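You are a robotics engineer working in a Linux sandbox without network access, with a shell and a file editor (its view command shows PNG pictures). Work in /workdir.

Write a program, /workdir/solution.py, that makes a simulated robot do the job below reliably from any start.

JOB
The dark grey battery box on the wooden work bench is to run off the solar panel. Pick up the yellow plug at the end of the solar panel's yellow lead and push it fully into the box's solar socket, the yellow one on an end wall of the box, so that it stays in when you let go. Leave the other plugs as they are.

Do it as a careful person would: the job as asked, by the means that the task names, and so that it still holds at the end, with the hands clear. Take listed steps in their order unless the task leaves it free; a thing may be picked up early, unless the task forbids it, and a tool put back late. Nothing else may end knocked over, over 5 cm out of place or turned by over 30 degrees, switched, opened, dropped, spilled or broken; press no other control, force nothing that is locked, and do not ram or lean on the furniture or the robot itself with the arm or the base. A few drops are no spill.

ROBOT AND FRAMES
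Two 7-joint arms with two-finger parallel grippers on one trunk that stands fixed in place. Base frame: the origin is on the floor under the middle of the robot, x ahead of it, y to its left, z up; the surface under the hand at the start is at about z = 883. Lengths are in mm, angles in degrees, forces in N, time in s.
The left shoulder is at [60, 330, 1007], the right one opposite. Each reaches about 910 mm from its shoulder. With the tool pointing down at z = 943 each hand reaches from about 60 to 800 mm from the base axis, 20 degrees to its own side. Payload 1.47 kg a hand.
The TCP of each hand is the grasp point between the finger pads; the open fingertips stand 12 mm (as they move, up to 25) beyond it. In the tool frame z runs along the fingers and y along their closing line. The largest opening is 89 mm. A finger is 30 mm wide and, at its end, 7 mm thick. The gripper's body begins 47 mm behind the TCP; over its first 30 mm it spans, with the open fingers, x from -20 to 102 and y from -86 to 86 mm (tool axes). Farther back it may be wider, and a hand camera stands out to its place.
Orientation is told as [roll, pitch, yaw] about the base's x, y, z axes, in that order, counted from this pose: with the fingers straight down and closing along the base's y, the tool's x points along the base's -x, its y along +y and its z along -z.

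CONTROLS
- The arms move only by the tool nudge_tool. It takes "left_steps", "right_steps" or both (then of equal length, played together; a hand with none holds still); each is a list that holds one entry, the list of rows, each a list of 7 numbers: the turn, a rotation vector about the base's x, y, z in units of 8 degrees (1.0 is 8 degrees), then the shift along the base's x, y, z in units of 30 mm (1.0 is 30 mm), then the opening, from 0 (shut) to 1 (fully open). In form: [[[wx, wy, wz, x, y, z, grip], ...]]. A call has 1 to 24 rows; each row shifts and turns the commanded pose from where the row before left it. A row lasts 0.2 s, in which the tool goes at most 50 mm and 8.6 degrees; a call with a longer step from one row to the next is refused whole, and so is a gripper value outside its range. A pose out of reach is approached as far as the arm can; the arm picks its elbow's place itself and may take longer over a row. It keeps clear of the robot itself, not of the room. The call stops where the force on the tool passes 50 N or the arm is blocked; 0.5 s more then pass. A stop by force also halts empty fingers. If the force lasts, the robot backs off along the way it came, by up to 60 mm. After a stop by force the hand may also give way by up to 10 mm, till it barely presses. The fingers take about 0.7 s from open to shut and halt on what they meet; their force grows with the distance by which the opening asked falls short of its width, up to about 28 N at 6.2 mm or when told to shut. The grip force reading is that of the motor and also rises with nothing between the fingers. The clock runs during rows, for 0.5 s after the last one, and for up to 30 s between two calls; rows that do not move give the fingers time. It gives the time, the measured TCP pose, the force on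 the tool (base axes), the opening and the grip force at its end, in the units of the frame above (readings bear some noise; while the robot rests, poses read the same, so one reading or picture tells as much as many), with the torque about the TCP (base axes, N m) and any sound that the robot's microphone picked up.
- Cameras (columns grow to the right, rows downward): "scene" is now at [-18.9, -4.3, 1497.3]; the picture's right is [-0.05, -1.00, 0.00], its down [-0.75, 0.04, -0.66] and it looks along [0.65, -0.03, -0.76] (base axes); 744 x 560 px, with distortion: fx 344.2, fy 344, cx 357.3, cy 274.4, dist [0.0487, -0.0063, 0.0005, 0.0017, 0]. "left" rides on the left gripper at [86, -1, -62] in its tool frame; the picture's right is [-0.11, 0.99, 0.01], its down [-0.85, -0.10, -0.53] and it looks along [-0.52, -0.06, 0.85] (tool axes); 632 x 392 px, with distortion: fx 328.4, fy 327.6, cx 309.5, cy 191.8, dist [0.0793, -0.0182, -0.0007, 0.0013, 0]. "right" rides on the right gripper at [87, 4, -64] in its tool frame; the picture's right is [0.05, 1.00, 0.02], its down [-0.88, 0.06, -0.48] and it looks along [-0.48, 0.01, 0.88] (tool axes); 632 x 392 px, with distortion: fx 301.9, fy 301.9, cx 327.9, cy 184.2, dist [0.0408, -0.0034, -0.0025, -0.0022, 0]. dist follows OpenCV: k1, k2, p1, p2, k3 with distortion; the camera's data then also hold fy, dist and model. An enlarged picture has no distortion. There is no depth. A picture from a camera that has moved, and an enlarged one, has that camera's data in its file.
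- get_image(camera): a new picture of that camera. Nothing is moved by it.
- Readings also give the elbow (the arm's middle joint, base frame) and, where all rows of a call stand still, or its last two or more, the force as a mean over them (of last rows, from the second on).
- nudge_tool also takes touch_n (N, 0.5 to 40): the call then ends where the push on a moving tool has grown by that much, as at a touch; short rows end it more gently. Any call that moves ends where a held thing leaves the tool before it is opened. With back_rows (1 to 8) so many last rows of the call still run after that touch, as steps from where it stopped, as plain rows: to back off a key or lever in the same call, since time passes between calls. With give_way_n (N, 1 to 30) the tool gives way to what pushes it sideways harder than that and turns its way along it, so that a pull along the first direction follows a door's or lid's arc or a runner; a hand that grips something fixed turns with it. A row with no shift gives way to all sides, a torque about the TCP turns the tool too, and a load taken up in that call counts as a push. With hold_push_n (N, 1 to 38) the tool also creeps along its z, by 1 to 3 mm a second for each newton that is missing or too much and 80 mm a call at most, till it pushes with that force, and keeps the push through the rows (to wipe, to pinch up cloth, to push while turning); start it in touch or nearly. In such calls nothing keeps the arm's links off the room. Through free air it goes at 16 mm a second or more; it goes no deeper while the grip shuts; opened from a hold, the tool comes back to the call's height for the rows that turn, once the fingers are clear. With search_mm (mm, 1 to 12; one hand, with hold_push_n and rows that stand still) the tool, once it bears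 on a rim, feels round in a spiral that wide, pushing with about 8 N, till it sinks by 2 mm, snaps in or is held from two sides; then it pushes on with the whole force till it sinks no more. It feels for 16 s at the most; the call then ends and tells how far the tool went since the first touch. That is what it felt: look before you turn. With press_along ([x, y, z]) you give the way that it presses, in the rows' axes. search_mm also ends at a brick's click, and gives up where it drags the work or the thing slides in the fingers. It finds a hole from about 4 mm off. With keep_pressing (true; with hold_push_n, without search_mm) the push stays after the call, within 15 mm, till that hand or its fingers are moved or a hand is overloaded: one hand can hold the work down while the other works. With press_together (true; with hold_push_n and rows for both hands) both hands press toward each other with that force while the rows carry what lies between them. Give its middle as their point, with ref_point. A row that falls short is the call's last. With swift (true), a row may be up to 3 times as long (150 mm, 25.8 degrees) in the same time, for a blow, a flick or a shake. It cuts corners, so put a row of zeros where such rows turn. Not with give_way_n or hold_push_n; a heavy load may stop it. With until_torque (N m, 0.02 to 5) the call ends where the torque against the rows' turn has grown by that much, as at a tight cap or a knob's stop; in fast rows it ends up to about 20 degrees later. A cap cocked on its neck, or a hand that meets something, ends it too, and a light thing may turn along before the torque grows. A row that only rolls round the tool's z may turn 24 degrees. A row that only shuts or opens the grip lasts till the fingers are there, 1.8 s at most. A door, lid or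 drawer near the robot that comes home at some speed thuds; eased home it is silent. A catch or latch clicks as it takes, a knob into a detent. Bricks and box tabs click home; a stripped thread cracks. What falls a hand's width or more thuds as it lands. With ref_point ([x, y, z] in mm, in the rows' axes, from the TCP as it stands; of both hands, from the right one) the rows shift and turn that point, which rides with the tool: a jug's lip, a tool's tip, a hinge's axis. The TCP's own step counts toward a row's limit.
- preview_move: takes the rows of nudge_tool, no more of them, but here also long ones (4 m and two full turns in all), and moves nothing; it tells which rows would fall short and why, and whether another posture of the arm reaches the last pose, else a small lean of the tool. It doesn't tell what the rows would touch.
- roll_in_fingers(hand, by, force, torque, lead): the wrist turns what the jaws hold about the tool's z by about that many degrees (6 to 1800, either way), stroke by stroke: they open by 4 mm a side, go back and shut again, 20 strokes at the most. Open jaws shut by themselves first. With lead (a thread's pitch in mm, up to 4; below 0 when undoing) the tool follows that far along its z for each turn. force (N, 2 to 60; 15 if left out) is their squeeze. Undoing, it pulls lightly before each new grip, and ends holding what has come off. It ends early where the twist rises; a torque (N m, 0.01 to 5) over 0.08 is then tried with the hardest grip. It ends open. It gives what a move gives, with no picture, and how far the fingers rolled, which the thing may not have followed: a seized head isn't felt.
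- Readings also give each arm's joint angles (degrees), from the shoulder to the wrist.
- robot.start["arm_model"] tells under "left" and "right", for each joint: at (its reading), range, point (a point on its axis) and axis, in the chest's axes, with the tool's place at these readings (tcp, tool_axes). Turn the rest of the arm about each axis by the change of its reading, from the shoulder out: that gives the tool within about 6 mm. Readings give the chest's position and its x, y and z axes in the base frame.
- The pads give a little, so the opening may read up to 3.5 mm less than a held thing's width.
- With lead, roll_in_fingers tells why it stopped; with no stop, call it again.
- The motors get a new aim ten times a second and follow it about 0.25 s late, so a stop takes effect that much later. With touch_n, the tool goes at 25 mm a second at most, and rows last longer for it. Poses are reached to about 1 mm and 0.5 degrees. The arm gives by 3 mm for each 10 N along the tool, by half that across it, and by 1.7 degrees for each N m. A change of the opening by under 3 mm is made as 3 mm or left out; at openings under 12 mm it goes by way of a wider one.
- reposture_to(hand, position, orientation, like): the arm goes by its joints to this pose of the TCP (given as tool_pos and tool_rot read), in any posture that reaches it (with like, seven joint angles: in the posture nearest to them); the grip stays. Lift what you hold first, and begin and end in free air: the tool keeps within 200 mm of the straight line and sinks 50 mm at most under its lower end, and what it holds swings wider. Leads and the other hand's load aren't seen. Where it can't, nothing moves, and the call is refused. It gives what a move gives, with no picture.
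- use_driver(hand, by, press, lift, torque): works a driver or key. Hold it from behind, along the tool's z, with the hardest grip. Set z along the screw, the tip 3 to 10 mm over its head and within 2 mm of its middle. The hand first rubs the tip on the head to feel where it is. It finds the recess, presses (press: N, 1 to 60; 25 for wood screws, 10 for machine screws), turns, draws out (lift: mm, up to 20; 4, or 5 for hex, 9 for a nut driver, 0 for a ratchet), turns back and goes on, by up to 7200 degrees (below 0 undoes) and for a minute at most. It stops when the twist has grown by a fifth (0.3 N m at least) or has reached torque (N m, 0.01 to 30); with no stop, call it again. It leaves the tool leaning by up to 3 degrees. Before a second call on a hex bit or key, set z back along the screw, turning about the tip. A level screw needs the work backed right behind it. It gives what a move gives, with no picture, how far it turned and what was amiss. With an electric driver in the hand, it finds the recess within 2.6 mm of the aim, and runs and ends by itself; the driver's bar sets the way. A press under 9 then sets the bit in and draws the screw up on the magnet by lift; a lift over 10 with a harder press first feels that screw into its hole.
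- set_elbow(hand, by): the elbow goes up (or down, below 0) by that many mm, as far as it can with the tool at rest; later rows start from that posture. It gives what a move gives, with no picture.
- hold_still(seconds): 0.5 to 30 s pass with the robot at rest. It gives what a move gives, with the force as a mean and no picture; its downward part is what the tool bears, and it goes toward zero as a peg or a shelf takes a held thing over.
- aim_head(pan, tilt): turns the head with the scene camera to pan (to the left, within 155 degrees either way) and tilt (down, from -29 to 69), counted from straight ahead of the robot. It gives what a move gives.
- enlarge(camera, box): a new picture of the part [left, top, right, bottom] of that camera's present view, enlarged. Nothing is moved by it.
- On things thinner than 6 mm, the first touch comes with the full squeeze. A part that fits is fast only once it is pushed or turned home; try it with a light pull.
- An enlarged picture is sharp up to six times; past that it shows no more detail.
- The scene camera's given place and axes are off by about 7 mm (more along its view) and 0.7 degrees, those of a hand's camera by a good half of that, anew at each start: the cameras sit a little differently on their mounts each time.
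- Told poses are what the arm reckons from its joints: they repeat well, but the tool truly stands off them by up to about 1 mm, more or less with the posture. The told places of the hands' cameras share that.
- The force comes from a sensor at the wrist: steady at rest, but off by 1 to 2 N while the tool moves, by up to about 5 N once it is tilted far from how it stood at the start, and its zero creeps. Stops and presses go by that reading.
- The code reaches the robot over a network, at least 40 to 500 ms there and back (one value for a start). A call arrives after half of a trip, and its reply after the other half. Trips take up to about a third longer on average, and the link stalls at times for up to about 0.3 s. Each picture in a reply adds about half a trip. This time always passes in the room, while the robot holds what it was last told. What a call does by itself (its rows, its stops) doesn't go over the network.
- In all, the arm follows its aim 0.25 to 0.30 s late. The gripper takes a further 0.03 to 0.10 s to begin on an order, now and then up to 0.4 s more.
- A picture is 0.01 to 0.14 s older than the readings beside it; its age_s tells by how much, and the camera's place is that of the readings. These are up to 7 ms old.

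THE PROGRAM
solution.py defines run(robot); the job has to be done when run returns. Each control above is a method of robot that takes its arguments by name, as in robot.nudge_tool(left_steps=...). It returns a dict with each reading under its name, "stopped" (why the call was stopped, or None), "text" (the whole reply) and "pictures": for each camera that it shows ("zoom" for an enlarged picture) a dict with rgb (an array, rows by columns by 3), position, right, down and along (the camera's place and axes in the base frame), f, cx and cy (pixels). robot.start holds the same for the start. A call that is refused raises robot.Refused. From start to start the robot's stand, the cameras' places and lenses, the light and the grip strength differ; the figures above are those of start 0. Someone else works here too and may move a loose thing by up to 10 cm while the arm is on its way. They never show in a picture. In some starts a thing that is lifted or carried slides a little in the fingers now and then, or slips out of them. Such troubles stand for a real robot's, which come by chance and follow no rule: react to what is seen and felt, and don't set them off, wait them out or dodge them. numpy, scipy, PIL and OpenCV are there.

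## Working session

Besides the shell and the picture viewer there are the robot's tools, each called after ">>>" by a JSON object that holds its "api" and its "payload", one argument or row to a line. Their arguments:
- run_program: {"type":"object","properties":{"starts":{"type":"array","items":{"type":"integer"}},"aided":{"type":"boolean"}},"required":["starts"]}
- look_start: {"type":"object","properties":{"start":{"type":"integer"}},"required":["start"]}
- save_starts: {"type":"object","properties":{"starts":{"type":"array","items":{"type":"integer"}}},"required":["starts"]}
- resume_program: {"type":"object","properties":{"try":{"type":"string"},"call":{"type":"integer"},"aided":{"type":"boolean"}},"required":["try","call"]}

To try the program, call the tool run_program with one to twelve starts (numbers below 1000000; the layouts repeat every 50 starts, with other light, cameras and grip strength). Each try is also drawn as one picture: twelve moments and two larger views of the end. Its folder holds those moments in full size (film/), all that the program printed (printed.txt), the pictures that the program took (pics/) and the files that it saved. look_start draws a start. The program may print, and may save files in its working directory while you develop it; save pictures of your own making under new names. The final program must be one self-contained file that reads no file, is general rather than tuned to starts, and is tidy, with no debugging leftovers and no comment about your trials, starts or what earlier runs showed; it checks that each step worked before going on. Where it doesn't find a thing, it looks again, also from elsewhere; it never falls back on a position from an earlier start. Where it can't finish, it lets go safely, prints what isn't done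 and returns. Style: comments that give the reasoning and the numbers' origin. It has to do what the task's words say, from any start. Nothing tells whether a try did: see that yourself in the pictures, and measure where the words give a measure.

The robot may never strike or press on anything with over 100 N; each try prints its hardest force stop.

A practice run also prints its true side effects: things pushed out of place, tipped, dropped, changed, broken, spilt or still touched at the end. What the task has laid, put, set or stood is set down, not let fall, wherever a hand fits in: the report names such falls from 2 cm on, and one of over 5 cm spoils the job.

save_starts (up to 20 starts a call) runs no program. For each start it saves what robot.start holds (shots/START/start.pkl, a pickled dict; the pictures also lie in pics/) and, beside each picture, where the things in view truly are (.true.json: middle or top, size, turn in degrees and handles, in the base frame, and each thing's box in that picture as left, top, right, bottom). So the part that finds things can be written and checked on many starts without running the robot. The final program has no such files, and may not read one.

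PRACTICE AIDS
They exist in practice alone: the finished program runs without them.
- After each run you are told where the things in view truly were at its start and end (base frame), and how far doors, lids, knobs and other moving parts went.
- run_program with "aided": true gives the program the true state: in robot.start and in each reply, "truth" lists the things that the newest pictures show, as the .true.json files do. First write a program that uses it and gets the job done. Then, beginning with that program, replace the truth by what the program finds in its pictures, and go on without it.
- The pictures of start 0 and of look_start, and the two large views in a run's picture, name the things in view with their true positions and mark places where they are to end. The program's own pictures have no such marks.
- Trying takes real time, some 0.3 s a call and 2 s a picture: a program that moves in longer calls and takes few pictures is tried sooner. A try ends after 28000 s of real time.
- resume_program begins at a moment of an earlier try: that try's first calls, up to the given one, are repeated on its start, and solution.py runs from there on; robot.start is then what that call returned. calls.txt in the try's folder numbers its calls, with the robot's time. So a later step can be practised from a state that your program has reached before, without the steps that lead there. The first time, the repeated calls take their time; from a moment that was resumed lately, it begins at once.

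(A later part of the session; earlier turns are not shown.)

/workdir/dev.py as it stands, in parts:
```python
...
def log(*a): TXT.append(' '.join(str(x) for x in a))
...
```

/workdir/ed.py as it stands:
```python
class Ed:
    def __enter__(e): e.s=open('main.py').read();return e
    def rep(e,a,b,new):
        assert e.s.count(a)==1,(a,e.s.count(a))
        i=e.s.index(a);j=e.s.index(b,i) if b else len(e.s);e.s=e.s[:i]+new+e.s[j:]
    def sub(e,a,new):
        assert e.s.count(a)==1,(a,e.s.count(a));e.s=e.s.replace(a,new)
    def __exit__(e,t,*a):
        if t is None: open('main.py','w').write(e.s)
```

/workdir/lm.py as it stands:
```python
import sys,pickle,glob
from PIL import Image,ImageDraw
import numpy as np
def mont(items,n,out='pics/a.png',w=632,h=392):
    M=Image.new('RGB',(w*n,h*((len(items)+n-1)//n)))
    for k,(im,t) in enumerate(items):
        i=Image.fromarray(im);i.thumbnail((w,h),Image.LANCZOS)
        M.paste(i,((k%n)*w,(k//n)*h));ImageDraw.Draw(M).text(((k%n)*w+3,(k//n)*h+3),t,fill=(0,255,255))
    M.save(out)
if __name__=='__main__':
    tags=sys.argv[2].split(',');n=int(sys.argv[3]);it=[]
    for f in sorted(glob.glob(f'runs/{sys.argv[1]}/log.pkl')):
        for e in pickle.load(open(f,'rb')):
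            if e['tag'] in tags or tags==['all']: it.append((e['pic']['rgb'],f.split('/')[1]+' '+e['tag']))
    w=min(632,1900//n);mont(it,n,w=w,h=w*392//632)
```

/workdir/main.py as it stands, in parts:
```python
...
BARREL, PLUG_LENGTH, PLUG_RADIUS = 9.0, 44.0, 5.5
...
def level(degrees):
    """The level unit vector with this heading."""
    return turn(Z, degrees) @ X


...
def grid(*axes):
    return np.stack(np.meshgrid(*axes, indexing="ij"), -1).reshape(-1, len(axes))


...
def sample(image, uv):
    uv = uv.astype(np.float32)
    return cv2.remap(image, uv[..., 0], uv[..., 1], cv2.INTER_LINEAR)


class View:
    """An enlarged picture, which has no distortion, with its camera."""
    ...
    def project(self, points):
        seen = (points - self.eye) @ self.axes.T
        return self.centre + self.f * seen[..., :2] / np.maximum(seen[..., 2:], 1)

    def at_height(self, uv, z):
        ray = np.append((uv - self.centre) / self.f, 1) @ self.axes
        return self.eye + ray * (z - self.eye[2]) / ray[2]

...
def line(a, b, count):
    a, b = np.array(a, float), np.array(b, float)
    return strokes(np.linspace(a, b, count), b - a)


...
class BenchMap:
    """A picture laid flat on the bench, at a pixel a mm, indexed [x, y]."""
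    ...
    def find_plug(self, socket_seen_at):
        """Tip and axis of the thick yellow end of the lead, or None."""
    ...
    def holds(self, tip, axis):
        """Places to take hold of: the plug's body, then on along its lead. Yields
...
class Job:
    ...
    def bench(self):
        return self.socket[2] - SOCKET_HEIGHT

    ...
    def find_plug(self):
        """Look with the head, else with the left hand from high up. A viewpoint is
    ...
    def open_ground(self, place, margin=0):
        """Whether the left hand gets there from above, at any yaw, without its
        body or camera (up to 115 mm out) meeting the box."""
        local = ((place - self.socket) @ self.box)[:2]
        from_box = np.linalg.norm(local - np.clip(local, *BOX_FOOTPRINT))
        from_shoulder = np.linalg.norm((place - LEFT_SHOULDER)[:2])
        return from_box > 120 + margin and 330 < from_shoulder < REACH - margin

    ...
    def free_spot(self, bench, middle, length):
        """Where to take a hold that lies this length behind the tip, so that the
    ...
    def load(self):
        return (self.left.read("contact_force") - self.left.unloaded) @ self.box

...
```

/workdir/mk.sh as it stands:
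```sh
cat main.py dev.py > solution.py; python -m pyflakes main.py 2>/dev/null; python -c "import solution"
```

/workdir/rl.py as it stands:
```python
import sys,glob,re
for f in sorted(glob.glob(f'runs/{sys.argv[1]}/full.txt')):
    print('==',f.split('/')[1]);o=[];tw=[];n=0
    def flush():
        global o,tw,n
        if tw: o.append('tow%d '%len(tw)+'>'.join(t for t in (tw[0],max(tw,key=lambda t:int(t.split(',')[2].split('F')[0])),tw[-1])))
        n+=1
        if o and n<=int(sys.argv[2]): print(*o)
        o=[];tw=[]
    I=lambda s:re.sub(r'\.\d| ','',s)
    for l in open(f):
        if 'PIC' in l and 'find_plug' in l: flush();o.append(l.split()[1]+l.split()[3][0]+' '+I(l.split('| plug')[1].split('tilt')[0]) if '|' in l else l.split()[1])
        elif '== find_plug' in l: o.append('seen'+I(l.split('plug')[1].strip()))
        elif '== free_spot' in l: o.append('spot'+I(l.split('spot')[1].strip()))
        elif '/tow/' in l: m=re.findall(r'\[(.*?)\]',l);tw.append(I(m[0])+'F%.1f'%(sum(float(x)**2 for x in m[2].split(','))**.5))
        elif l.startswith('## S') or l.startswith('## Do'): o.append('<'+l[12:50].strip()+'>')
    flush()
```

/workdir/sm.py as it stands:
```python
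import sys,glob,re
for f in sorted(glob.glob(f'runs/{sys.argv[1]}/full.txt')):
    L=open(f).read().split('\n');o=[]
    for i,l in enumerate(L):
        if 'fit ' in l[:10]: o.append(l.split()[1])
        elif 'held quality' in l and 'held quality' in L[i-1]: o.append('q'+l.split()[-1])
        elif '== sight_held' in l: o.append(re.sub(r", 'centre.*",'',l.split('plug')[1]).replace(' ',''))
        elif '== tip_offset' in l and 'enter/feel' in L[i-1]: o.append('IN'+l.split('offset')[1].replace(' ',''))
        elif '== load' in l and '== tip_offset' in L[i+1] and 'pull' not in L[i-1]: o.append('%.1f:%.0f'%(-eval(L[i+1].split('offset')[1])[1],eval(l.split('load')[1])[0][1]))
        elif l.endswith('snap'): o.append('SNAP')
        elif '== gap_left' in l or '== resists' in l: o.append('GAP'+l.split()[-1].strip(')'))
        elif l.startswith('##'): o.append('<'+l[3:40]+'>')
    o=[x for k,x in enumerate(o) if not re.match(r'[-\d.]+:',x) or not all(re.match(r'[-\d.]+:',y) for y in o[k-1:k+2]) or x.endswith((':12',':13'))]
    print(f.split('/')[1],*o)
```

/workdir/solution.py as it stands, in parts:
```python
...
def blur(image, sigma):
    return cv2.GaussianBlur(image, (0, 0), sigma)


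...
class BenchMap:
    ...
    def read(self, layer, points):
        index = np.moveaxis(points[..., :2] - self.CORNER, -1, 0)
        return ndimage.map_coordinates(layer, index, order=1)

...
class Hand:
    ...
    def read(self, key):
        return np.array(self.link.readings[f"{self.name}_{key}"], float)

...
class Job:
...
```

```bash
cd /workdir && python - <<'E'
from ed import Ed
with Ed() as e:
    e.rep("        # Whatever is greyer, redder", "    def read(self, layer", '''        light = green / (cv2.medianBlur(green.astype(np.uint8), 41) + np.float32(1))
        self.dark = np.clip((0.8 - light) / 0.4, 0, 1) * (1 - self.yellow) * (wood > 0.08)
        # Whatever is greyer, redder or much darker than the wood around it, but
        # for the shade under the yellow plug itself.
        self.clutter = np.float32((colour < 0.6 * wood) | (wood < 0.08) | (green < 0.55 * red)
                                  | (light < 0.45) & (blur(self.yellow, 2) < 0.05))

''')
    e.rep("            # From the body's middle: it is all yellow", "        scores = np.array(scores)", '''            # From the body's middle: it is all yellow, so is the thinner end behind
            # it, the barrel looks dark, and there is little yellow beside or before it.
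            body, tail, barrel, beside, before = ((part / part.sum()).reshape(73, 73) for part in (
                (abs(ahead) < 10) & (aside < 4.8),
                (ahead < -11) & (ahead > -32) & (aside < 2.2),
                (ahead > 12) & (ahead < 19) & (aside < 2.5),
                (abs(ahead) < 11) & (aside > 7.5) & (aside < 11),
                (ahead > 12) & (ahead < 21) & (aside < 6)))
            scores.append(cv2.filter2D(self.yellow, -1, body + 0.2 * (tail - before) - 0.15 * beside)
                          + cv2.filter2D(self.dark, -1, 0.2 * barrel))
''')
    e.sub("if scores[k, x, y] < 0.9:       # of 1.4; the bare lead's end gives 0.8","if scores[k, x, y] < 1.0:       # of 1.4; a bare lead gives about 0.95")
E
cat > hack2.py <<'E'

# ======== dev fault injection: pretend the first gap is too wide, to exercise the second push
_gl=Job.gap_left;ONCE=[1]
def gl(s):
    g=_gl(s)
    return max(g,0.45) if ONCE and ONCE.pop() else g
Job.gap_left=gl
E
sh mk.sh; cat hack2.py >> solution.py
```

```text
(no output)
```

>>> {"api": "run_program", "payload": {
  "starts": [3,15,17,20],
  "aided": true
}}

```text
start 3: the program ran to its end; ended at 285 s after 191 calls; force stops 0; side effects: none; picture: runs/027_start3/film.png
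truly, at the start (base frame, mm): solar panel plug middle [559.0, -63.0, 890.0], turned -87.0 degrees; battery box solar socket middle [730.0, -239.0, 952.0], turned -6.0 degrees; solar panel lead middle [572.0, 20.0, 887.0]; modem plug middle [424.0, -310.0, 890.0], turned -5.0 degrees; work light plug middle [456.0, -148.0, 890.0], turned 141.0 degrees; water glass middle [634.0, 280.0, 934.0], turned -68.0 degrees; battery box switch middle [610.0, -392.0, 987.0], turned to -13.0 degrees (shut -13.0, open 13.0); battery box lid middle [678.0, -371.0, 1042.0], turned to -0.0 degrees (shut 0.0, open 112.0); red charger plug middle [584.0, -230.0, 890.0], turned -141.0 degrees; battery box handle middle [700.0, -372.0, 1055.0], turned to -0.0 degrees (shut 0.0, open 90.0)
truly, at the end (base frame, mm): solar panel plug middle [732.0, -220.0, 952.0], turned -7.0 degrees; battery box solar socket middle [730.0, -239.0, 952.0], turned -6.0 degrees; work light lead middle [639.0, -119.0, 887.0]; solar panel lead middle [652.0, -46.0, 899.0]; work light plug middle [452.0, -152.0, 890.0], turned 141.0 degrees; red charger plug middle [584.0, -230.0, 890.0], turned -141.0 degrees; red charger lead middle [736.0, -202.0, 887.0]; battery box middle [676.0, -374.0, 957.0], turned -96.0 degrees; modem plug middle [424.0, -310.0, 890.0], turned -5.0 degrees; battery box switch middle [610.0, -392.0, 987.0], turned to -13.0 degrees (shut -13.0, open 13.0); battery box lid middle [679.0, -371.0, 1042.0], turned to -0.0 degrees (shut 0.0, open 112.0); battery box handle middle [701.0, -372.0, 1055.0], turned to -0.0 degrees (shut 0.0, open 90.0); work light middle [875.0, -140.0, 974.0], turned -96.0 degrees; fan plug middle [503.0, -432.0, 890.0], turned 165.0 degrees; solar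 panel middle [803.0, 130.0, 893.0], turned -96.0 degrees; fan lead middle [587.0, -449.0, 887.0]
truly, parts that move: battery box switch turns from -13 (shut) to 13 (open) degrees: -13 at the start, -13 to -13 on the way, -13 at the end; battery box lid turns from 0 (shut) to 112 (open) degrees: -0 at the start, -0 to -0 on the way, -0 at the end; battery box handle turns from 0 (shut) to 90 (open) degrees: -0 at the start, -0 to -0 on the way, -0 at the end; battery box latch turns from 0 (shut) to 80 (open) degrees: -0 at the start, -0 to -0 on the way, -0 at the end; work light switch turns from -13 (shut) to 13 (open) degrees: -13 at the start, -13 to -13 on the way, -13 at the end; test lamp switch turns from -13 (shut) to 13 (open) degrees: -13 at the start, -13 to -13 on the way, -13 at the end
Laying the plug where it can be picked up.
Setback: the fingers did not get a proper hold.
Laying the plug where it can be picked up.
Laying the plug where it can be picked up.
Laying the plug where it can be picked up.
gap -0.3
gap -0.3
gap -0.2
Done: the yellow plug is home in the solar socket.

start 15: the program ran to its end; ended at 147 s after 93 calls; force stops 0; side effects: none; picture: runs/027_start15/film.png
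truly, at the start (base frame, mm): solar panel plug middle [508.0, 29.0, 892.0], turned -52.0 degrees; battery box solar socket middle [786.0, -126.0, 954.0], turned 4.0 degrees; modem plug middle [493.0, -249.0, 892.0], turned -12.0 degrees; work light plug middle [558.0, -98.0, 892.0], turned 165.0 degrees; battery box switch middle [695.0, -298.0, 989.0], turned to -13.0 degrees (shut -13.0, open 13.0)
truly, at the end (base frame, mm): solar panel plug middle [785.0, -107.0, 954.0], turned -168.0 degrees; battery box solar socket middle [786.0, -126.0, 954.0], turned 4.0 degrees; work light plug middle [558.0, -98.0, 892.0], turned 165.0 degrees; red charger plug middle [643.0, -87.0, 892.0], turned -135.0 degrees; work light lead middle [678.0, 14.0, 889.0]; solar panel lead middle [684.0, 57.0, 900.0]; red charger lead middle [784.0, -69.0, 889.0]; battery box middle [757.0, -268.0, 959.0], turned -86.0 degrees; modem plug middle [493.0, -249.0, 892.0], turned -12.0 degrees; battery box switch middle [695.0, -298.0, 989.0], turned to -13.0 degrees (shut -13.0, open 13.0); battery box lid middle [759.0, -265.0, 1044.0], turned to -0.0 degrees (shut 0.0, open 112.0); battery box handle middle [781.0, -262.0, 1057.0], turned to -0.0 degrees (shut 0.0, open 90.0); work light switch middle [897.0, -3.0, 914.0], turned to -13.0 degrees (shut -13.0, open 13.0); work light middle [912.0, -2.0, 976.0], turned -86.0 degrees; solar panel middle [793.0, 250.0, 895.0], turned -86.0 degrees; test lamp switch middle [932.0, 69.0, 1130.0], turned to -13.0 degrees (shut -13.0, open 13.0)
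truly, parts that move: battery box switch turns from -13 (shut) to 13 (open) degrees: -13 at the start, -13 to -13 on the way, -13 at the end; work light switch turns from -13 (shut) to 13 (open) degrees: -13 at the start, -13 to -13 on the way, -13 at the end; test lamp switch turns from -13 (shut) to 13 (open) degrees: -13 at the start, -13 to -13 on the way, -13 at the end; battery box lid turns from 0 (shut) to 112 (open) degrees: -0 at the start, -0 to -0 on the way, -0 at the end; battery box handle turns from 0 (shut) to 90 (open) degrees: -0 at the start, -0 to -0 on the way, -0 at the end
gap -0.1
gap -0.1
gap -0.1
Done: the yellow plug is home in the solar socket.

start 17: the program ran to its end; ended at 149 s after 107 calls; force stops 0; side effects: none; picture: runs/027_start17/film.png
truly, at the start (base frame, mm): solar panel plug middle [480.0, 121.0, 882.0], turned -94.0 degrees; battery box solar socket middle [761.0, -65.0, 944.0], turned 3.0 degrees; solar panel lead middle [560.0, 178.0, 879.0]; modem plug middle [482.0, -184.0, 882.0], turned -23.0 degrees; work light plug middle [490.0, -87.0, 882.0], turned 165.0 degrees; red charger plug middle [559.0, -40.0, 882.0], turned -139.0 degrees; battery box switch middle [666.0, -235.0, 979.0], turned to -13.0 degrees (shut -13.0, open 13.0); water glass middle [525.0, 444.0, 926.0], turned -107.0 degrees; battery box lid middle [730.0, -203.0, 1034.0], turned to -0.0 degrees (shut 0.0, open 112.0); work light lead middle [648.0, 23.0, 879.0]; battery box handle middle [752.0, -201.0, 1047.0], turned to -0.0 degrees (shut 0.0, open 90.0)
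truly, at the end (base frame, mm): solar panel plug middle [760.0, -52.0, 944.0], turned -169.0 degrees; battery box solar socket middle [761.0, -72.0, 944.0], turned 3.0 degrees; red charger plug middle [559.0, -40.0, 882.0], turned -139.0 degrees; work light lead middle [648.0, 23.0, 879.0]; solar panel lead middle [666.0, 111.0, 889.0]; work light plug middle [490.0, -87.0, 882.0], turned 165.0 degrees; red charger lead middle [725.0, -35.0, 879.0]; modem plug middle [482.0, -184.0, 882.0], turned -23.0 degrees; battery box middle [730.0, -213.0, 949.0], turned -87.0 degrees; battery box switch middle [668.0, -243.0, 979.0], turned to -13.0 degrees (shut -13.0, open 13.0); battery box lid middle [732.0, -210.0, 1034.0], turned to -0.0 degrees (shut 0.0, open 112.0); battery box handle middle [754.0, -208.0, 1047.0], turned to -0.0 degrees (shut 0.0, open 90.0); work light switch middle [875.0, 55.0, 904.0], turned to -13.0 degrees (shut -13.0, open 13.0); work light middle [889.0, 56.0, 966.0], turned -87.0 degrees; solar panel middle [777.0, 311.0, 885.0], turned -87.0 degrees; fan plug middle [612.0, -331.0, 882.0], turned -134.0 degrees
truly, parts that move: battery box switch turns from -13 (shut) to 13 (open) degrees: -13 at the start, -13 to -13 on the way, -13 at the end; battery box lid turns from 0 (shut) to 112 (open) degrees: -0 at the start, -0 to -0 on the way, -0 at the end; battery box handle turns from 0 (shut) to 90 (open) degrees: -0 at the start, -0 to -0 on the way, -0 at the end; test lamp switch turns from -13 (shut) to 13 (open) degrees: -13 at the start, -13 to -13 on the way, -13 at the end; work light switch turns from -13 (shut) to 13 (open) degrees: -13 at the start, -13 to -13 on the way, -13 at the end; battery box latch turns from 0 (shut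) to 80 (open) degrees: -0 at the start, -0 to -0 on the way, -0 at the end
gap -0.1
gap -0.0
gap 0.1
Done: the yellow plug is home in the solar socket.

start 20: the program ran to its end; ended at 341 s after 207 calls; force stops 0; side effects: none; picture: runs/027_start20/film.png
truly, at the start (base frame, mm): solar panel plug middle [565.0, 42.0, 888.0], turned -113.0 degrees; battery box solar socket middle [737.0, -162.0, 951.0], turned -3.0 degrees; work light plug middle [486.0, -94.0, 888.0], turned -171.0 degrees; modem plug middle [506.0, -224.0, 889.0], turned 35.0 degrees; battery box switch middle [625.0, -321.0, 986.0], turned to -13.0 degrees (shut -13.0, open 13.0); solar panel lead middle [589.0, 118.0, 885.0]; battery box lid middle [693.0, -295.0, 1040.0], turned to -0.0 degrees (shut 0.0, open 112.0); red charger plug middle [600.0, -112.0, 888.0], turned 174.0 degrees; battery box handle middle [715.0, -296.0, 1053.0], turned to -0.0 degrees (shut 0.0, open 90.0); work light lead middle [632.0, -26.0, 886.0]; fan plug middle [487.0, -426.0, 888.0], turned -170.0 degrees; battery box middle [690.0, -299.0, 956.0], turned -93.0 degrees
truly, at the end (base frame, mm): solar panel plug middle [738.0, -142.0, 950.0], turned 2.0 degrees; battery box solar socket middle [737.0, -161.0, 951.0], turned -3.0 degrees; work light lead middle [632.0, -26.0, 886.0]; work light plug middle [486.0, -94.0, 889.0], turned -172.0 degrees; red charger plug middle [600.0, -112.0, 888.0], turned 174.0 degrees; solar panel lead middle [686.0, -15.0, 915.0]; modem plug middle [506.0, -224.0, 889.0], turned 35.0 degrees; red charger lead middle [740.0, -105.0, 886.0]; battery box middle [691.0, -298.0, 956.0], turned -93.0 degrees; battery box switch middle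 [625.0, -320.0, 986.0], turned to -13.0 degrees (shut -13.0, open 13.0); battery box lid middle [693.0, -295.0, 1040.0], turned to -0.0 degrees (shut 0.0, open 112.0); battery box handle middle [715.0, -295.0, 1053.0], turned to -0.0 degrees (shut 0.0, open 90.0); work light switch middle [862.0, -53.0, 911.0], turned to -13.0 degrees (shut -13.0, open 13.0); work light middle [877.0, -54.0, 972.0], turned -93.0 degrees; fan plug middle [487.0, -426.0, 888.0], turned -170.0 degrees; solar panel middle [790.0, 211.0, 892.0], turned -93.0 degrees
truly, parts that move: battery box switch turns from -13 (shut) to 13 (open) degrees: -13 at the start, -13 to -13 on the way, -13 at the end; battery box lid turns from 0 (shut) to 112 (open) degrees: -0 at the start, -0 to -0 on the way, -0 at the end; battery box handle turns from 0 (shut) to 90 (open) degrees: -0 at the start, -0 to -0 on the way, -0 at the end; work light switch turns from -13 (shut) to 13 (open) degrees: -13 at the start, -13 to -13 on the way, -13 at the end; test lamp switch turns from -13 (shut) to 13 (open) degrees: -13 at the start, -13 to -13 on the way, -13 at the end
Laying the plug where it can be picked up.
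Setback: stopped in row 9 (left hand): the held thing left the tool; the commanded pose is now the measured on
Laying the plug where it can be picked up.
Laying the plug where it can be picked up.
gap -0.2
gap -0.0
gap -0.0
Done: the yellow plug is home in the solar socket.
```

```bash
cd /workdir && python rl.py '027*' 10; python sm.py '027*' | sed -E 's/^([0-9]+)_start([0-9]+).* (q[01]\.[0-9]+ \(.*)/\2 \1 \3/; s/<Done.*//'
```

```text
== 027_start15
5s [508,29,892]hd38 seen([503,33,891],37) <yellow plug is home in the solar sock>
== 027_start17
5s [480,121,882]hd-4 seen([471,123,881],0) <yellow plug is home in the solar sock>
== 027_start20
5s [565,42,888]hd-23 seen([569,41,889],-22) spot([570,87,889],89) tow8 566,42,923F0.3>567,54,924F0.5>569,86,923F0.3
7s [575,86,888]hd75 seen([577,87,889],75) <stopped in row 9 (left hand): the held>
11s [587,5,889]hd29 seen([591,5,889],30) spot([567,170,889],-81) tow12 496,31,924F0.3>515,66,978F0.3>567,170,978F0.4
13s [537,76,889]hd21 seen([540,76,889],-157) spot([540,117,889],90) tow7 534,75,923F0.8>538,102,924F0.3>539,117,923F0.5
15s [533,111,889]hd-30 seen([536,111,889],150) <yellow plug is home in the solar sock>
== 027_start3
5s [559,-63,890]hd3 seen([564,-60,889],0) spot([571,1,889],81) <the fingers did not get a proper hold.>
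7s [559,-63,890]hd3 seen([564,-60,889],0) spot([576,61,889],-95) tow11 499,-50,923F0.4>499,-51,953F0.4>576,61,953F0.3
9s [585,-28,890]hd-30 seen([590,-27,889],-30) spot([584,22,889],84) tow8 582,-25,923F0.6>583,-5,924F0.3>584,21,923F0.3
11s [588,25,890]hd67 seen([587,27,889],67) spot([475,56,889],-14) tow8 540,-6,923F0.3>541,-6,954F0.3>474,55,952F0.4
13s [512,99,890]hd87 seen([514,102,889],82) <yellow plug is home in the solar sock>
15 027 q1.28 ([-29.6,0.3,24.7],5.2 IN[0.0,-1.9,0.5] 1.9:1 3.6:12 4.0:12 4.6:16 SNAP 7.8:12 8.8:20 1.07 GAP-0.1 8.3:-1 8.4:13 8.5:23 1.04 GAP-0.1 1.14 GAP-0.1 
17 027 q1.48 ([-28.7,-0.1,25.1],5.8 IN[0.2,-1.3,0.4] 1.3:0 2.6:12 2.9:13 7.0:22 SNAP 8.4:23 13.5:28 1.09 GAP-0.1 8.6:1 8.6:13 8.6:13 16.5:24 1.07 GAP-0.0 1.15 GAP0.1 
20 027 q1.31 ([-29.6,-0.8,24.1],5.1 IN[-0.3,-2.6,-0.1] 2.6:1 4.9:13 5.0:12 SNAP 7.9:11 9.3:12 9.3:16 1.02 GAP-0.2 8.7:-1 8.8:12 8.7:20 0.99 GAP-0.0 1.12 GAP-0.0 
3 027 q1.16 ([-29.6,0.1,23.1],2.8 IN[0.1,-2.9,0.2] 2.9:1 5.3:12 7.5:12 SNAP 8.4:12 9.3:16 0.90 GAP-0.3 7.9:2 7.9:12 7.9:19 0.92 GAP-0.3 1.05 GAP-0.2 
```

```bash
cd /workdir && python - <<'E'
from ed import Ed
with Ed() as e:
    e.sub("""        ends = [tuple(int(c) for c in (p[:2] - self.CORNER)[::-1]) for p in (middle, tip)]
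        cv2.line(self.clutter, *ends, 0, 12)    # its own barrel is no obstacle
""","""        cv2.line(self.clutter, self.pixel(middle), self.pixel(tip), 0, 12)  # the barrel is no obstacle
""")
    e.sub("""    def read(self, layer, points):""","""    def pixel(self, point):
        return tuple(int(c) for c in (point[:2] - self.CORNER)[::-1])

    def read(self, layer, points):""")
    e.sub("""    def pads_fit(self, place, axis):""",'''    def room(self, tip, axis):
        """A layer with the distance to the nearest thing that stays where it is when
        the plug is shifted. The far half of its own lead is one of them."""
        staying = blur(self.yellow, 1)
        for _, place, _ in self.holds(tip, axis):
            cv2.circle(staying, self.pixel(place), 22, 0, cv2.FILLED)
        return ndimage.distance_transform_edt(np.maximum(self.clutter, staying) < 0.5)

    def pads_fit(self, place, axis):''')
    e.sub("def free_spot(self, bench, middle, length):","def free_spot(self, bench, tip, axis, length):")
    e.sub("        room = ndimage.distance_transform_edt(bench.clutter < 0.5)\n","        room, middle = bench.room(tip, axis), tip - PLUG_LENGTH / 2 * axis\n")
    e.sub("self.free_spot(bench, tip - PLUG_LENGTH / 2 * axis, length)","self.free_spot(bench, tip, axis, length)")
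    e.sub("weighs as much as 20.","weighs as much as 10.")
    e.sub("- 20 * min(bench.read(room, patch).min(), 25)","- 10 * min(bench.read(room, patch).min(), 35)")
    e.sub("""            # At 12 N the tip is over 3 mm deep in the hole; on the face it reads 1 mm.
            missed = force[1] > 12 and offset[1] > -2.2""","""            # At 12 N the tip reads 2.5 mm deep or more in the hole, 1 mm on the face.
            missed = force[1] > 12 and offset[1] > -1.9""")
E
cat > t14.py <<'E'
import pickle,sys
from main import *
from lm import mont
it=[]
for r,i in (('027_start3',5),('027_start3',7),('027_start3',9),('027_start20',5),('027_start20',11),('026_start27',9),('026_start27',11),('026_start28',9),('021_start19',5),('021_start21',5)):
    e=pickle.load(open(f'runs/{r}/log.pkl','rb'))[i];v=View(e['pic'],e['corr']);j=Job.__new__(Job);j.socket,j.box=e['socket'],e['box']
    b=BenchMap(v,j.bench);tip,axis=b.find_plug(v.at_height(v.project(j.socket),b.z))
    H=[h for h in b.holds(tip,axis) if j.open_ground(h[1]) and b.pads_fit(*h[1:])];L,pl,al=H[3 if i==7 else 0]
    t,way=j.free_spot(b,tip,axis,L);tk=np.arange(700)
    im=sample(v.rgb,v.project(grid(tk+300,tk-350,[b.z])).reshape(700,700,2)).astype(np.uint8);im[b.room(tip,axis)==0]//=2
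    sp=t+(L-22)*level(way);cv2.line(im,b.pixel(pl),b.pixel(t),(0,0,255),2);cv2.arrowedLine(im,b.pixel(sp-22*level(way)),b.pixel(sp+22*level(way)),(0,160,0),3)
    it.append((np.ascontiguousarray(im[560:40:-1,699:179:-1]),f'{r} {i} L{L}'))
mont(it,5,w=340,h=340)
E
python t14.py
```

```text
(no output)
```

View /workdir/pics/a.png

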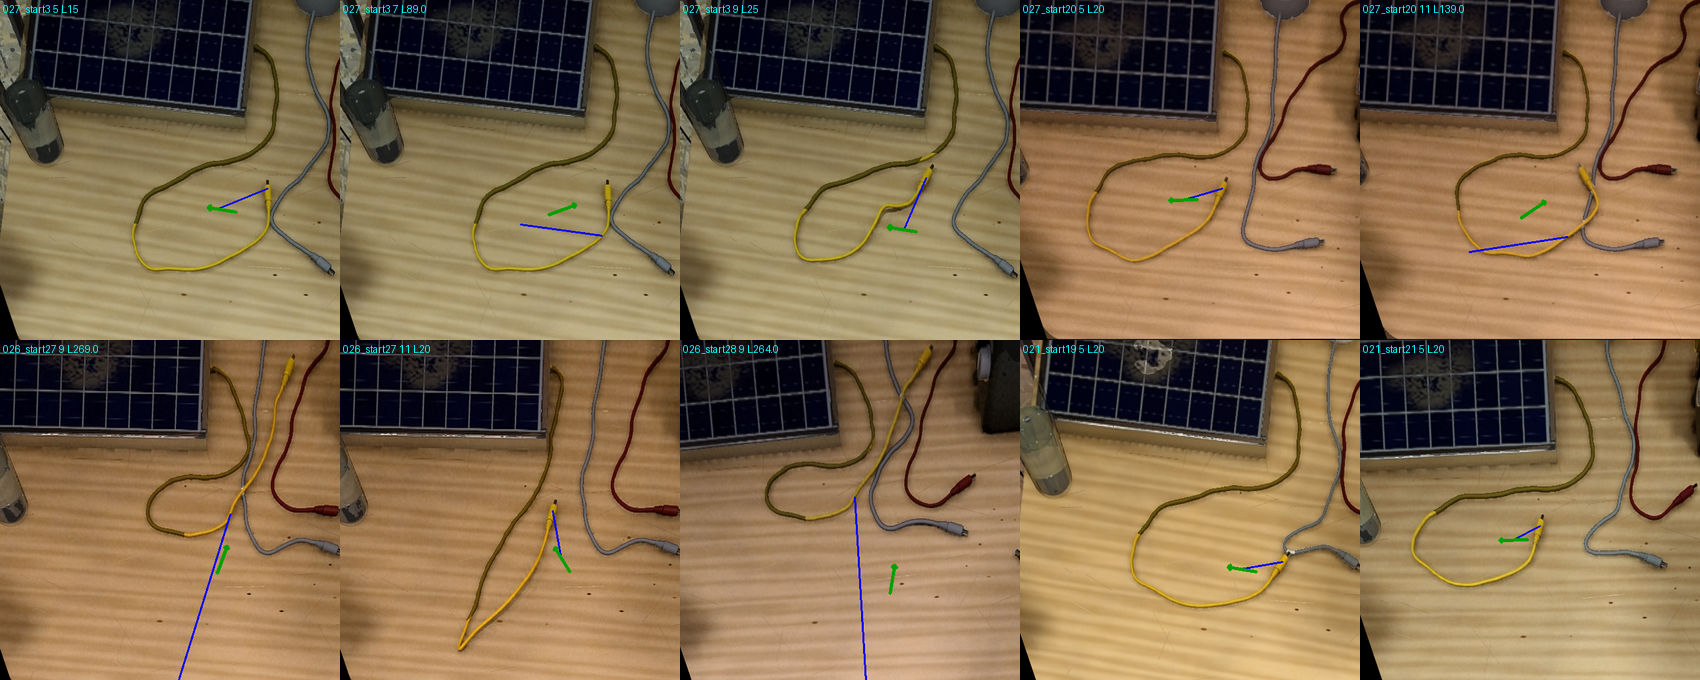

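```bash
cd /workdir && wc -l main.py && cat main.py | head -420
```

```text
1070 main.py
"""Plug the solar panel's yellow lead into the battery box's yellow socket.

The left hand takes the plug off the bench from above, lies over on its side
and pushes the plug in. The box slides more easily than the plug goes home, so
the right hand holds it down meanwhile. That also puts the right camera above
the socket, while the left one looks along the plug from behind.

Things are found by their colour, and then measured by laying the outline of
their shape on the edges in an enlarged picture. Units: mm, degrees, N.
"""
import cv2
import numpy as np
from scipy import ndimage, optimize
from scipy.spatial.transform import Rotation

X, Y, Z = np.eye(3)

# Round parts as (distance behind the front, radius), measured in close pictures.
PLUG = [(0, 2.55), (9, 2.55), (9, 4.25), (10.3, 5.4), (31, 5.4), (31.6, 4.3),
        (32.3, 4.7), (42.6, 3.6), (43.4, 2.3)]
SOCKET = [(0, 2.85), (0, 4.52), (0, 11.45), (1.1, 12.4), (9.15, 12.4),
          (9.15, 14.3), (12, 14.3)]
RING = SOCKET[:2]               # the metal ring round the socket's hole
BARREL, PLUG_LENGTH, PLUG_RADIUS = 9.0, 44.0, 5.5

# The box, measured from the middle of the socket's face: x along the end wall,
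# away from the robot; y out of the socket; z up.
SOCKET_HEIGHT = 68.0            # above the bench
BOX_FOOTPRINT = np.array([[-105, -280], [30, 0]])
LID_SPOT = np.array([5, -30, 100.0])    # flat place between lid's end and handle

# From the robot's description. The bench's height only aims the first look.
ROUGH_BENCH = 883.0
LEFT_SHOULDER = np.array([60, 330, 1007.0])
FULL_OPENING = 89.0
PAD_HALF_WIDTH, FINGERTIP = 15.0, 25.0
REACH = 655.0                   # level, from the shoulder, fingers down at HOVER

NARROW = 19.0                   # opening with 4 mm to spare each side of the plug
HOVER = 70.0                    # over the grasp: clears the leads and the panel
LEAN = 5.0                      # of the plug in the hand; keeps the hand off the wall
PROUD = 5.0                     # of the plug's body; keeps the pads off the socket
HOLD_FORCE = 34.0               # on the lid, close to the 38 N the arm can keep up
MAX_PUSH = 38.0                 # push fits take up to about 35 N
ON_BODY, ON_LEAD = (9, 12.5), (1, 6)    # openings that the fingers read when shut on these
HOME_GAP = 0.8                  # of bare barrel; the pictures measure it to about 0.4 mm

COARSE, FINE = 2.5, 1.2         # blur (px) for searching and for measuring edges
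YELLOW = 0.28                   # yellowness that tells yellow plastic from the others


class Setback(Exception):
    """A step did not work out, so the job has to be taken up afresh."""


# ---------------------------------------------------------------- geometry

def unit(v):
    return v / np.linalg.norm(v, axis=-1, keepdims=True)


def turn(axis, degrees):
    return Rotation.from_rotvec(np.radians(degrees) * axis).as_matrix()


def heading(v):
    return np.degrees(np.arctan2(v[1], v[0]))


def level(degrees):
    """The level unit vector with this heading."""
    return turn(Z, degrees) @ X


def attitude(yaw, lean=0.0):
    """Tool axes with the fingers down, leaning forward toward the yaw."""
    return turn(Z, yaw) @ turn(Y, -lean) @ np.diag([-1.0, 1, -1])


def grid(*axes):
    return np.stack(np.meshgrid(*axes, indexing="ij"), -1).reshape(-1, len(axes))


def span(half, step):
    count = np.ceil(half / step)
    return np.arange(-count, count + 1) * step


def climb(score, count):
    """Nearest peak of a score over variables that are scaled to unit steps."""
    simplex = np.vstack([np.zeros(count), np.eye(count)])
    best = optimize.minimize(lambda x: -score(x), simplex[0], method="Nelder-Mead",
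                             options=dict(initial_simplex=simplex, xatol=0.03, fatol=1e-3))
    return -best.fun, best.x


# ------------------------------------------------------------------ seeing

def blur(image, sigma):
    return cv2.GaussianBlur(image, (0, 0), sigma)


def sample(image, uv):
    uv = uv.astype(np.float32)
    return cv2.remap(image, uv[..., 0], uv[..., 1], cv2.INTER_LINEAR)


class View:
    """An enlarged picture, which has no distortion, with its camera."""

    def __init__(self, picture, correction):
        self.rgb = picture["rgb"].astype(np.float32)
        self.eye = np.array(picture["position"], float) + correction
        self.axes = np.array([picture[k] for k in ("right", "down", "along")], float)
        self.f = picture["f"]
        self.centre = np.array([picture["cx"], picture["cy"]])
        # Yellow plastic gives 0.55 to 0.8 here (0.4 in deep shade), wood 0.2 to 0.4
        # and the other plastics about 0. The 6 calms the grain in dark places.
        r, g, b = cv2.split(blur(self.rgb, 1))
        self.yellow = (np.minimum(r, g) - b) / (np.maximum(r, g) + 6)
        self.edges = {sigma: self._edges(sigma) for sigma in (COARSE, FINE)}

    def _edges(self, sigma):
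        """Edge direction as cosine and sine of twice its angle, so that light to
        dark equals dark to light. Strength counts against the neighbourhood:
        a crisp edge stands out however faint it is, a soft shadow doesn't."""
        gy, gx = np.gradient(blur(np.sqrt(self.rgb + 4), sigma), axis=(0, 1))
        xx, yy, xy = (gx * gx).sum(2), (gy * gy).sum(2), (gx * gy).sum(2)
        energy = xx + yy + 1e-9
        scale = np.sqrt(energy * (blur(energy, 4 * sigma) + 4 * np.median(energy)))
        return (xx - yy) / scale, 2 * xy / scale

    def project(self, points):
        seen = (points - self.eye) @ self.axes.T
        return self.centre + self.f * seen[..., :2] / np.maximum(seen[..., 2:], 1)

    def at_height(self, uv, z):
        ray = np.append((uv - self.centre) / self.f, 1) @ self.axes
        return self.eye + ray * (z - self.eye[2]) / ray[2]

    def yellowness(self, points):
        """The mean over each row of points."""
        return sample(self.yellow, self.project(points).reshape(-1, points.shape[-2], 2)).mean(1)

    def match(self, outline, shifts, sigma):
        """How well an outline lies on edges after each shift: about 0 by chance,
        about 1 where it all fits. An outline is an array of short strokes."""
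        shifts = np.atleast_2d(shifts)
        ends = self.project(outline + shifts.mean(0))
        du, dv = (ends[:, 1] - ends[:, 0]).T
        length = np.hypot(du, dv) + 1e-9
        uv = self.project(outline[:, 0] + shifts[:, None])
        cos, sin = (sample(field, uv) for field in self.edges[sigma])
        return (cos @ ((dv * dv - du * du) / length) - sin @ (2 * du * dv / length)) / length.sum()


def strokes(points, directions):
    return np.stack([points, points + 0.1 * unit(directions)], 1)


def line(a, b, count):
    a, b = np.array(a, float), np.array(b, float)
    return strokes(np.linspace(a, b, count), b - a)


def round_outline(profile, axis, eye, step=0.7):
    """Visible rims and flanks of a round part whose front is at the origin and
    faces along the axis."""
    profile = np.array(profile)
    ahead = eye @ axis
    aside = eye - ahead * axis
    off_axis = np.linalg.norm(aside)
    parts = []
    for back, radius in profile:
        angle = np.linspace(0, 2 * np.pi, int(2 * np.pi * radius / step), endpoint=False)
        radial = np.c_[np.cos(angle), np.sin(angle), 0 * angle]
        parts.append(strokes(radius * radial - back * Z, np.cross(Z, radial)))
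    for (b0, r0), (b1, r1) in zip(profile, profile[1:]):
        if b1 - b0 < 1.2:
            continue
        # A cone's flanks are the two lines where the sight grazes it.
        cos = (r0 - (r1 - r0) / (b1 - b0) * (ahead + b0)) / off_axis
        if abs(cos) < 1:
            for side in (1, -1):
                radial = cos * X + side * np.sqrt(1 - cos * cos) * Y
                parts.append(line(r0 * radial - b0 * Z, r1 * radial - b1 * Z,
                                  int((b1 - b0) / step) + 2)[1:-1])
    outline = np.vstack(parts)
    points = outline[:, :1]
    sight = points + unit([off_axis, 0, ahead] - points) * np.arange(0.5, 30, 0.5)[:, None]
    solid = np.interp(-sight[..., 2], *profile.T, left=0, right=0)
    hidden = (np.hypot(sight[..., 0], sight[..., 1]) < solid - 0.05).any(1)
    return outline[~hidden] @ np.array([unit(aside), np.cross(axis, unit(aside)), axis])


def finger_outline(opening):
    """Both fingers as their own camera sees them, in tool axes: tip, back,
    knuckle's top, knuckle's back and pad's edge (y from the pad's face)."""
    sides = [((14, 2.5, 24), (14, 6.3, 24)), ((15, 6.8, 21), (15, 6.8, 11)),
             ((6, 8.3, 15), (6, 12.4, 15)), ((8.8, 13.2, 10), (8.8, 13.2, -5)),
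             ((10, 0, 24), (-12, 0, 24))]
    finger = np.vstack([line(a, b, 14) for a, b in sides]) + opening / 2 * Y
    return np.vstack([finger, finger * [1, -1, 1]])


def fit(view, outline_at, guess, across, along, yaws=(0,)):
    """Find a shape within so many mm of a guess, across and along the sight; its
    size in the picture tells the distance. outline_at(yaw, eye) draws it about
    the origin. Gives the score, the place and the yaw."""
    distance = np.linalg.norm(guess - view.eye)
    ray = unit(guess - view.eye)
    side = unit(np.cross(ray, view.axes[1]))
    basis = np.array([side, np.cross(ray, side), ray])
    steps = span(across, 2.2 * distance / view.f)
    plane = grid(steps, steps) @ basis[:2]
    found = []
    for yaw in yaws:
        outline = outline_at(yaw, view.eye - guess)[::2]
        for depth in span(along, 0.02 * distance):
            places = guess + depth * ray + plane
            scores = view.match(outline, places, COARSE)
            found.append((scores.max(), places[scores.argmax()], yaw))
    score, place, yaw = max(found, key=lambda entry: entry[0])
    scaled = basis * [[0.2], [0.2], [1.5]]
    free = len(yaws) > 1

    def nearby(x):
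        moved = place + x[:3] @ scaled
        # Without a limit to its distance, the outline shrinks onto its best edges.
        too_far = max(abs((moved - guess) @ ray) - along, 0)
        return view.match(outline @ turn(Z, free * x[3]).T, moved, sigma)[0] - 0.02 * too_far

    for sigma in (COARSE, FINE):
        outline = outline_at(yaw, view.eye - place)
        score, x = climb(nearby, 4)
        place, yaw = place + x[:3] @ scaled, yaw + free * x[3]
    return score, place, yaw


def fit_round(view, profile, guess, axis, across, along, yaws=(0,)):
    """Fit a round part that lies level. Gives the score, its front and its axis."""
    score, front, yaw = fit(view, lambda a, eye: round_outline(profile, turn(Z, a) @ axis, eye),
                            guess, across, along, yaws)
    return score, front, turn(Z, yaw) @ axis


def socket_blobs(view, z):
    """Where yellow blobs lie against the dark box, if they are at height z; the
    likeliest first."""
    grey = view.rgb.mean(2)
    scale = view.f / np.linalg.norm(view.at_height(np.array(grey.shape[::-1]) / 2, z) - view.eye)
    # A blur of 3 mm bridges the glint on the socket and fades the thin lead.
    yellow = blur(view.yellow, 3 * scale)
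    peak = ndimage.maximum_filter(yellow, int(36 * scale))
    labels, _ = ndimage.label(yellow > 0.85 * peak)
    dark = blur(np.float32((view.yellow < 0.2) & (grey < np.percentile(grey, 90) / 2)), 15 * scale)
    blobs = []
    for v, u in np.argwhere((yellow == peak) & (yellow > 0.36) & (dark > 0.07)):
        middle = np.argwhere(labels == labels[v, u]).mean(0)[::-1]
        blobs.append((yellow[v, u] + min(dark[v, u], 0.15), view.at_height(middle, z)))
    return [place for _, place in sorted(blobs, key=lambda blob: -blob[0])]


class BenchMap:
    """A picture laid flat on the bench, at a pixel a mm, indexed [x, y]."""
    CORNER, SIZE = np.array([300, -350]), 700

    def __init__(self, view, bench):
        self.z = bench + PLUG_RADIUS
        ticks = np.arange(self.SIZE)
        points = grid(ticks + self.CORNER[0], ticks + self.CORNER[1], [self.z])
        uv = view.project(points).reshape(self.SIZE, self.SIZE, 2)
        colour = sample(view.yellow, uv)
        red, green, _ = cv2.split(sample(blur(view.rgb, 0.7), uv))
        wood = cv2.medianBlur((255 * colour.clip(0, 1)).astype(np.uint8), 41) / np.float32(255)
        usual = np.median(wood[wood > 0.08])
        self.yellow = np.clip((colour - np.maximum(wood, usual) - 0.05) / 0.2, 0, 1)
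        light = green / (cv2.medianBlur(green.astype(np.uint8), 41) + np.float32(1))
        self.dark = np.clip((0.8 - light) / 0.4, 0, 1) * (1 - self.yellow) * (wood > 0.08)
        # Whatever is greyer, redder or much darker than the wood around it, but
        # for the shade under the yellow plug itself.
        self.clutter = np.float32((colour < 0.6 * wood) | (wood < 0.08) | (green < 0.55 * red)
                                  | (light < 0.45) & (blur(self.yellow, 2) < 0.05))

    def pixel(self, point):
        return tuple(int(c) for c in (point[:2] - self.CORNER)[::-1])

    def read(self, layer, points):
        index = np.moveaxis(points[..., :2] - self.CORNER, -1, 0)
        return ndimage.map_coordinates(layer, index, order=1)

    def find_plug(self, socket_seen_at):
        """Tip and axis of the thick yellow end of the lead, or None."""
        offsets = grid(span(36, 1), span(36, 1), [0])
        scores = []
        yaws = np.arange(0, 360, 7.5)
        for yaw in yaws:
            ahead, aside = offsets @ level(yaw), abs(offsets @ level(yaw + 90))
            # From the body's middle: it is all yellow, so is the thinner end behind
            # it, the barrel looks dark, and there is little yellow beside or before it.
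            body, tail, barrel, beside, before = ((part / part.sum()).reshape(73, 73) for part in (
                (abs(ahead) < 10) & (aside < 4.8),
                (ahead < -11) & (ahead > -32) & (aside < 2.2),
                (ahead > 12) & (ahead < 19) & (aside < 2.5),
                (abs(ahead) < 11) & (aside > 7.5) & (aside < 11),
                (ahead > 12) & (ahead < 21) & (aside < 6)))
            scores.append(cv2.filter2D(self.yellow, -1, body + 0.2 * (tail - before) - 0.15 * beside)
                          + cv2.filter2D(self.dark, -1, 0.2 * barrel))
        scores = np.array(scores)
        sx, sy = np.clip(socket_seen_at[:2] - self.CORNER, 35, self.SIZE).astype(int)
        scores[:, sx - 35:sx + 35, sy - 25:sy + 12] = 0
        k, x, y = np.unravel_index(scores.argmax(), scores.shape)
        if scores[k, x, y] < 1.0:       # of 1.4; a bare lead gives about 0.95
            return None
        axis = level(yaws[k])
        middle = np.append(self.CORNER + [x, y], self.z)
        tip = middle + 20 * axis
        cv2.line(self.clutter, self.pixel(middle), self.pixel(tip), 0, 12)  # the barrel is no obstacle
        return tip, axis

    def holds(self, tip, axis):
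        """Places to take hold of: the plug's body, then on along its lead. Yields
        the length from the tip, the place and the direction toward the tip."""
        for length in (20, 15, 25, 10, 30, 5):
            yield length, tip - length * axis, axis
        yellow = blur(self.yellow, 1.2)
        place = tip - PLUG_LENGTH * axis
        for length in np.arange(PLUG_LENGTH + 5, 330, 5):     # up to half of the lead
            ways = np.array([turn(Z, bend) @ axis for bend in span(36, 6)])
            support = self.read(yellow, place - ways[:, None] * np.arange(3, 16, 2)[:, None]).mean(1)
            if support.max() < 0.15:
                return
            axis = unit(ways[support > 0.95 * support.max()].mean(0))
            place = place - 5 * axis
            if length > PLUG_LENGTH + PAD_HALF_WIDTH:
                yield length, place, axis

    def room(self, tip, axis):
        """A layer with the distance to the nearest thing that stays where it is when
        the plug is shifted. The far half of its own lead is one of them."""
        staying = blur(self.yellow, 1)
        for _, place, _ in self.holds(tip, axis):
            cv2.circle(staying, self.pixel(place), 22, 0, cv2.FILLED)
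        return ndimage.distance_transform_edt(np.maximum(self.clutter, staying) < 0.5)

    def pads_fit(self, place, axis):
        """Whether both fingers come down on bare wood there. They stand 9.5 to
        16.5 mm from the middle; a lead under one would hold them too high."""
        frame = np.array([axis, np.cross(Z, axis)])
        under = grid(span(PAD_HALF_WIDTH + 1, 1), span(17, 1))
        pads = under[abs(under[:, 1]) >= 11]
        return (self.read(self.clutter, place + under @ frame).sum() < 6
                and (self.read(self.yellow, place + pads @ frame) > 0.6).sum() < 6)


# ------------------------------------------------------------------ moving

class Link:
    """The robot, with its newest readings."""

    def __init__(self, robot):
        self.robot, self.readings = robot, robot.start

    def do(self, control, **arguments):
        try:
            reply = getattr(self.robot, control)(**arguments)
        except self.robot.Refused as refusal:
            raise Setback(f"{control} was refused: {refusal}")
        if "left_tool_pos" in reply:
            self.readings = reply
        return reply

    def enlarge(self, camera, middle, half_width, correction):
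        height, width = self.robot.start["pictures"][camera]["rgb"].shape[:2]
        half_width = np.clip(half_width, width / 12, width / 2)    # sharp up to six times
        half = np.array([half_width, half_width * height / width])
        middle = np.clip(middle, half, [width, height] - half)
        box = [int(edge) for edge in (*(middle - half), *(middle + half))]
        return View(self.do("enlarge", camera=camera, box=box)["pictures"]["zoom"], correction)


class Hand:
    def __init__(self, link, name):
        self.link, self.name = link, name
        self.asked_opening = NARROW
        self.trail = []                 # poses in free air that lead back out
        self.lens = link.robot.start["pictures"][name]
        self.camera_place = (self.lens["position"] - self.pos) @ self.rot
        self.camera_axes = np.array([self.lens[k] for k in ("right", "down", "along")]) @ self.rot
        self.camera_error = np.zeros(3)
        self.unloaded = np.zeros(3)

    def read(self, key):
        return np.array(self.link.readings[f"{self.name}_{key}"], float)

    @property
    def pos(self):
        return self.read("tool_pos")

    @property
    def rot(self):
        return Rotation.from_euler("xyz", self.read("tool_rot"), degrees=True).as_matrix() @ attitude(0)

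    @property
    def holding(self):
        return self.asked_opening == 0 and self.read("opening") > 1

    def nudge(self, shift=(0, 0, 0), rotation=(0, 0, 0), rows=1, **options):
        """Shift and turn in equal rows. Gives why it was stopped, or None."""
        row = [float(v) for v in (*np.divide(rotation, 8 * rows), *np.divide(shift, 30 * rows),
                                  self.asked_opening / FULL_OPENING)]
        for done in range(0, rows, 24):
            steps = {f"{self.name}_steps": [[row] * min(24, rows - done)]}
            stopped = self.link.do("nudge_tool", **steps, **options)["stopped"]
            if stopped:
                return stopped
        return None

    def move(self, pos, rot=None, step=35.0, **options):
        """Go straight to a pose through free air."""
```

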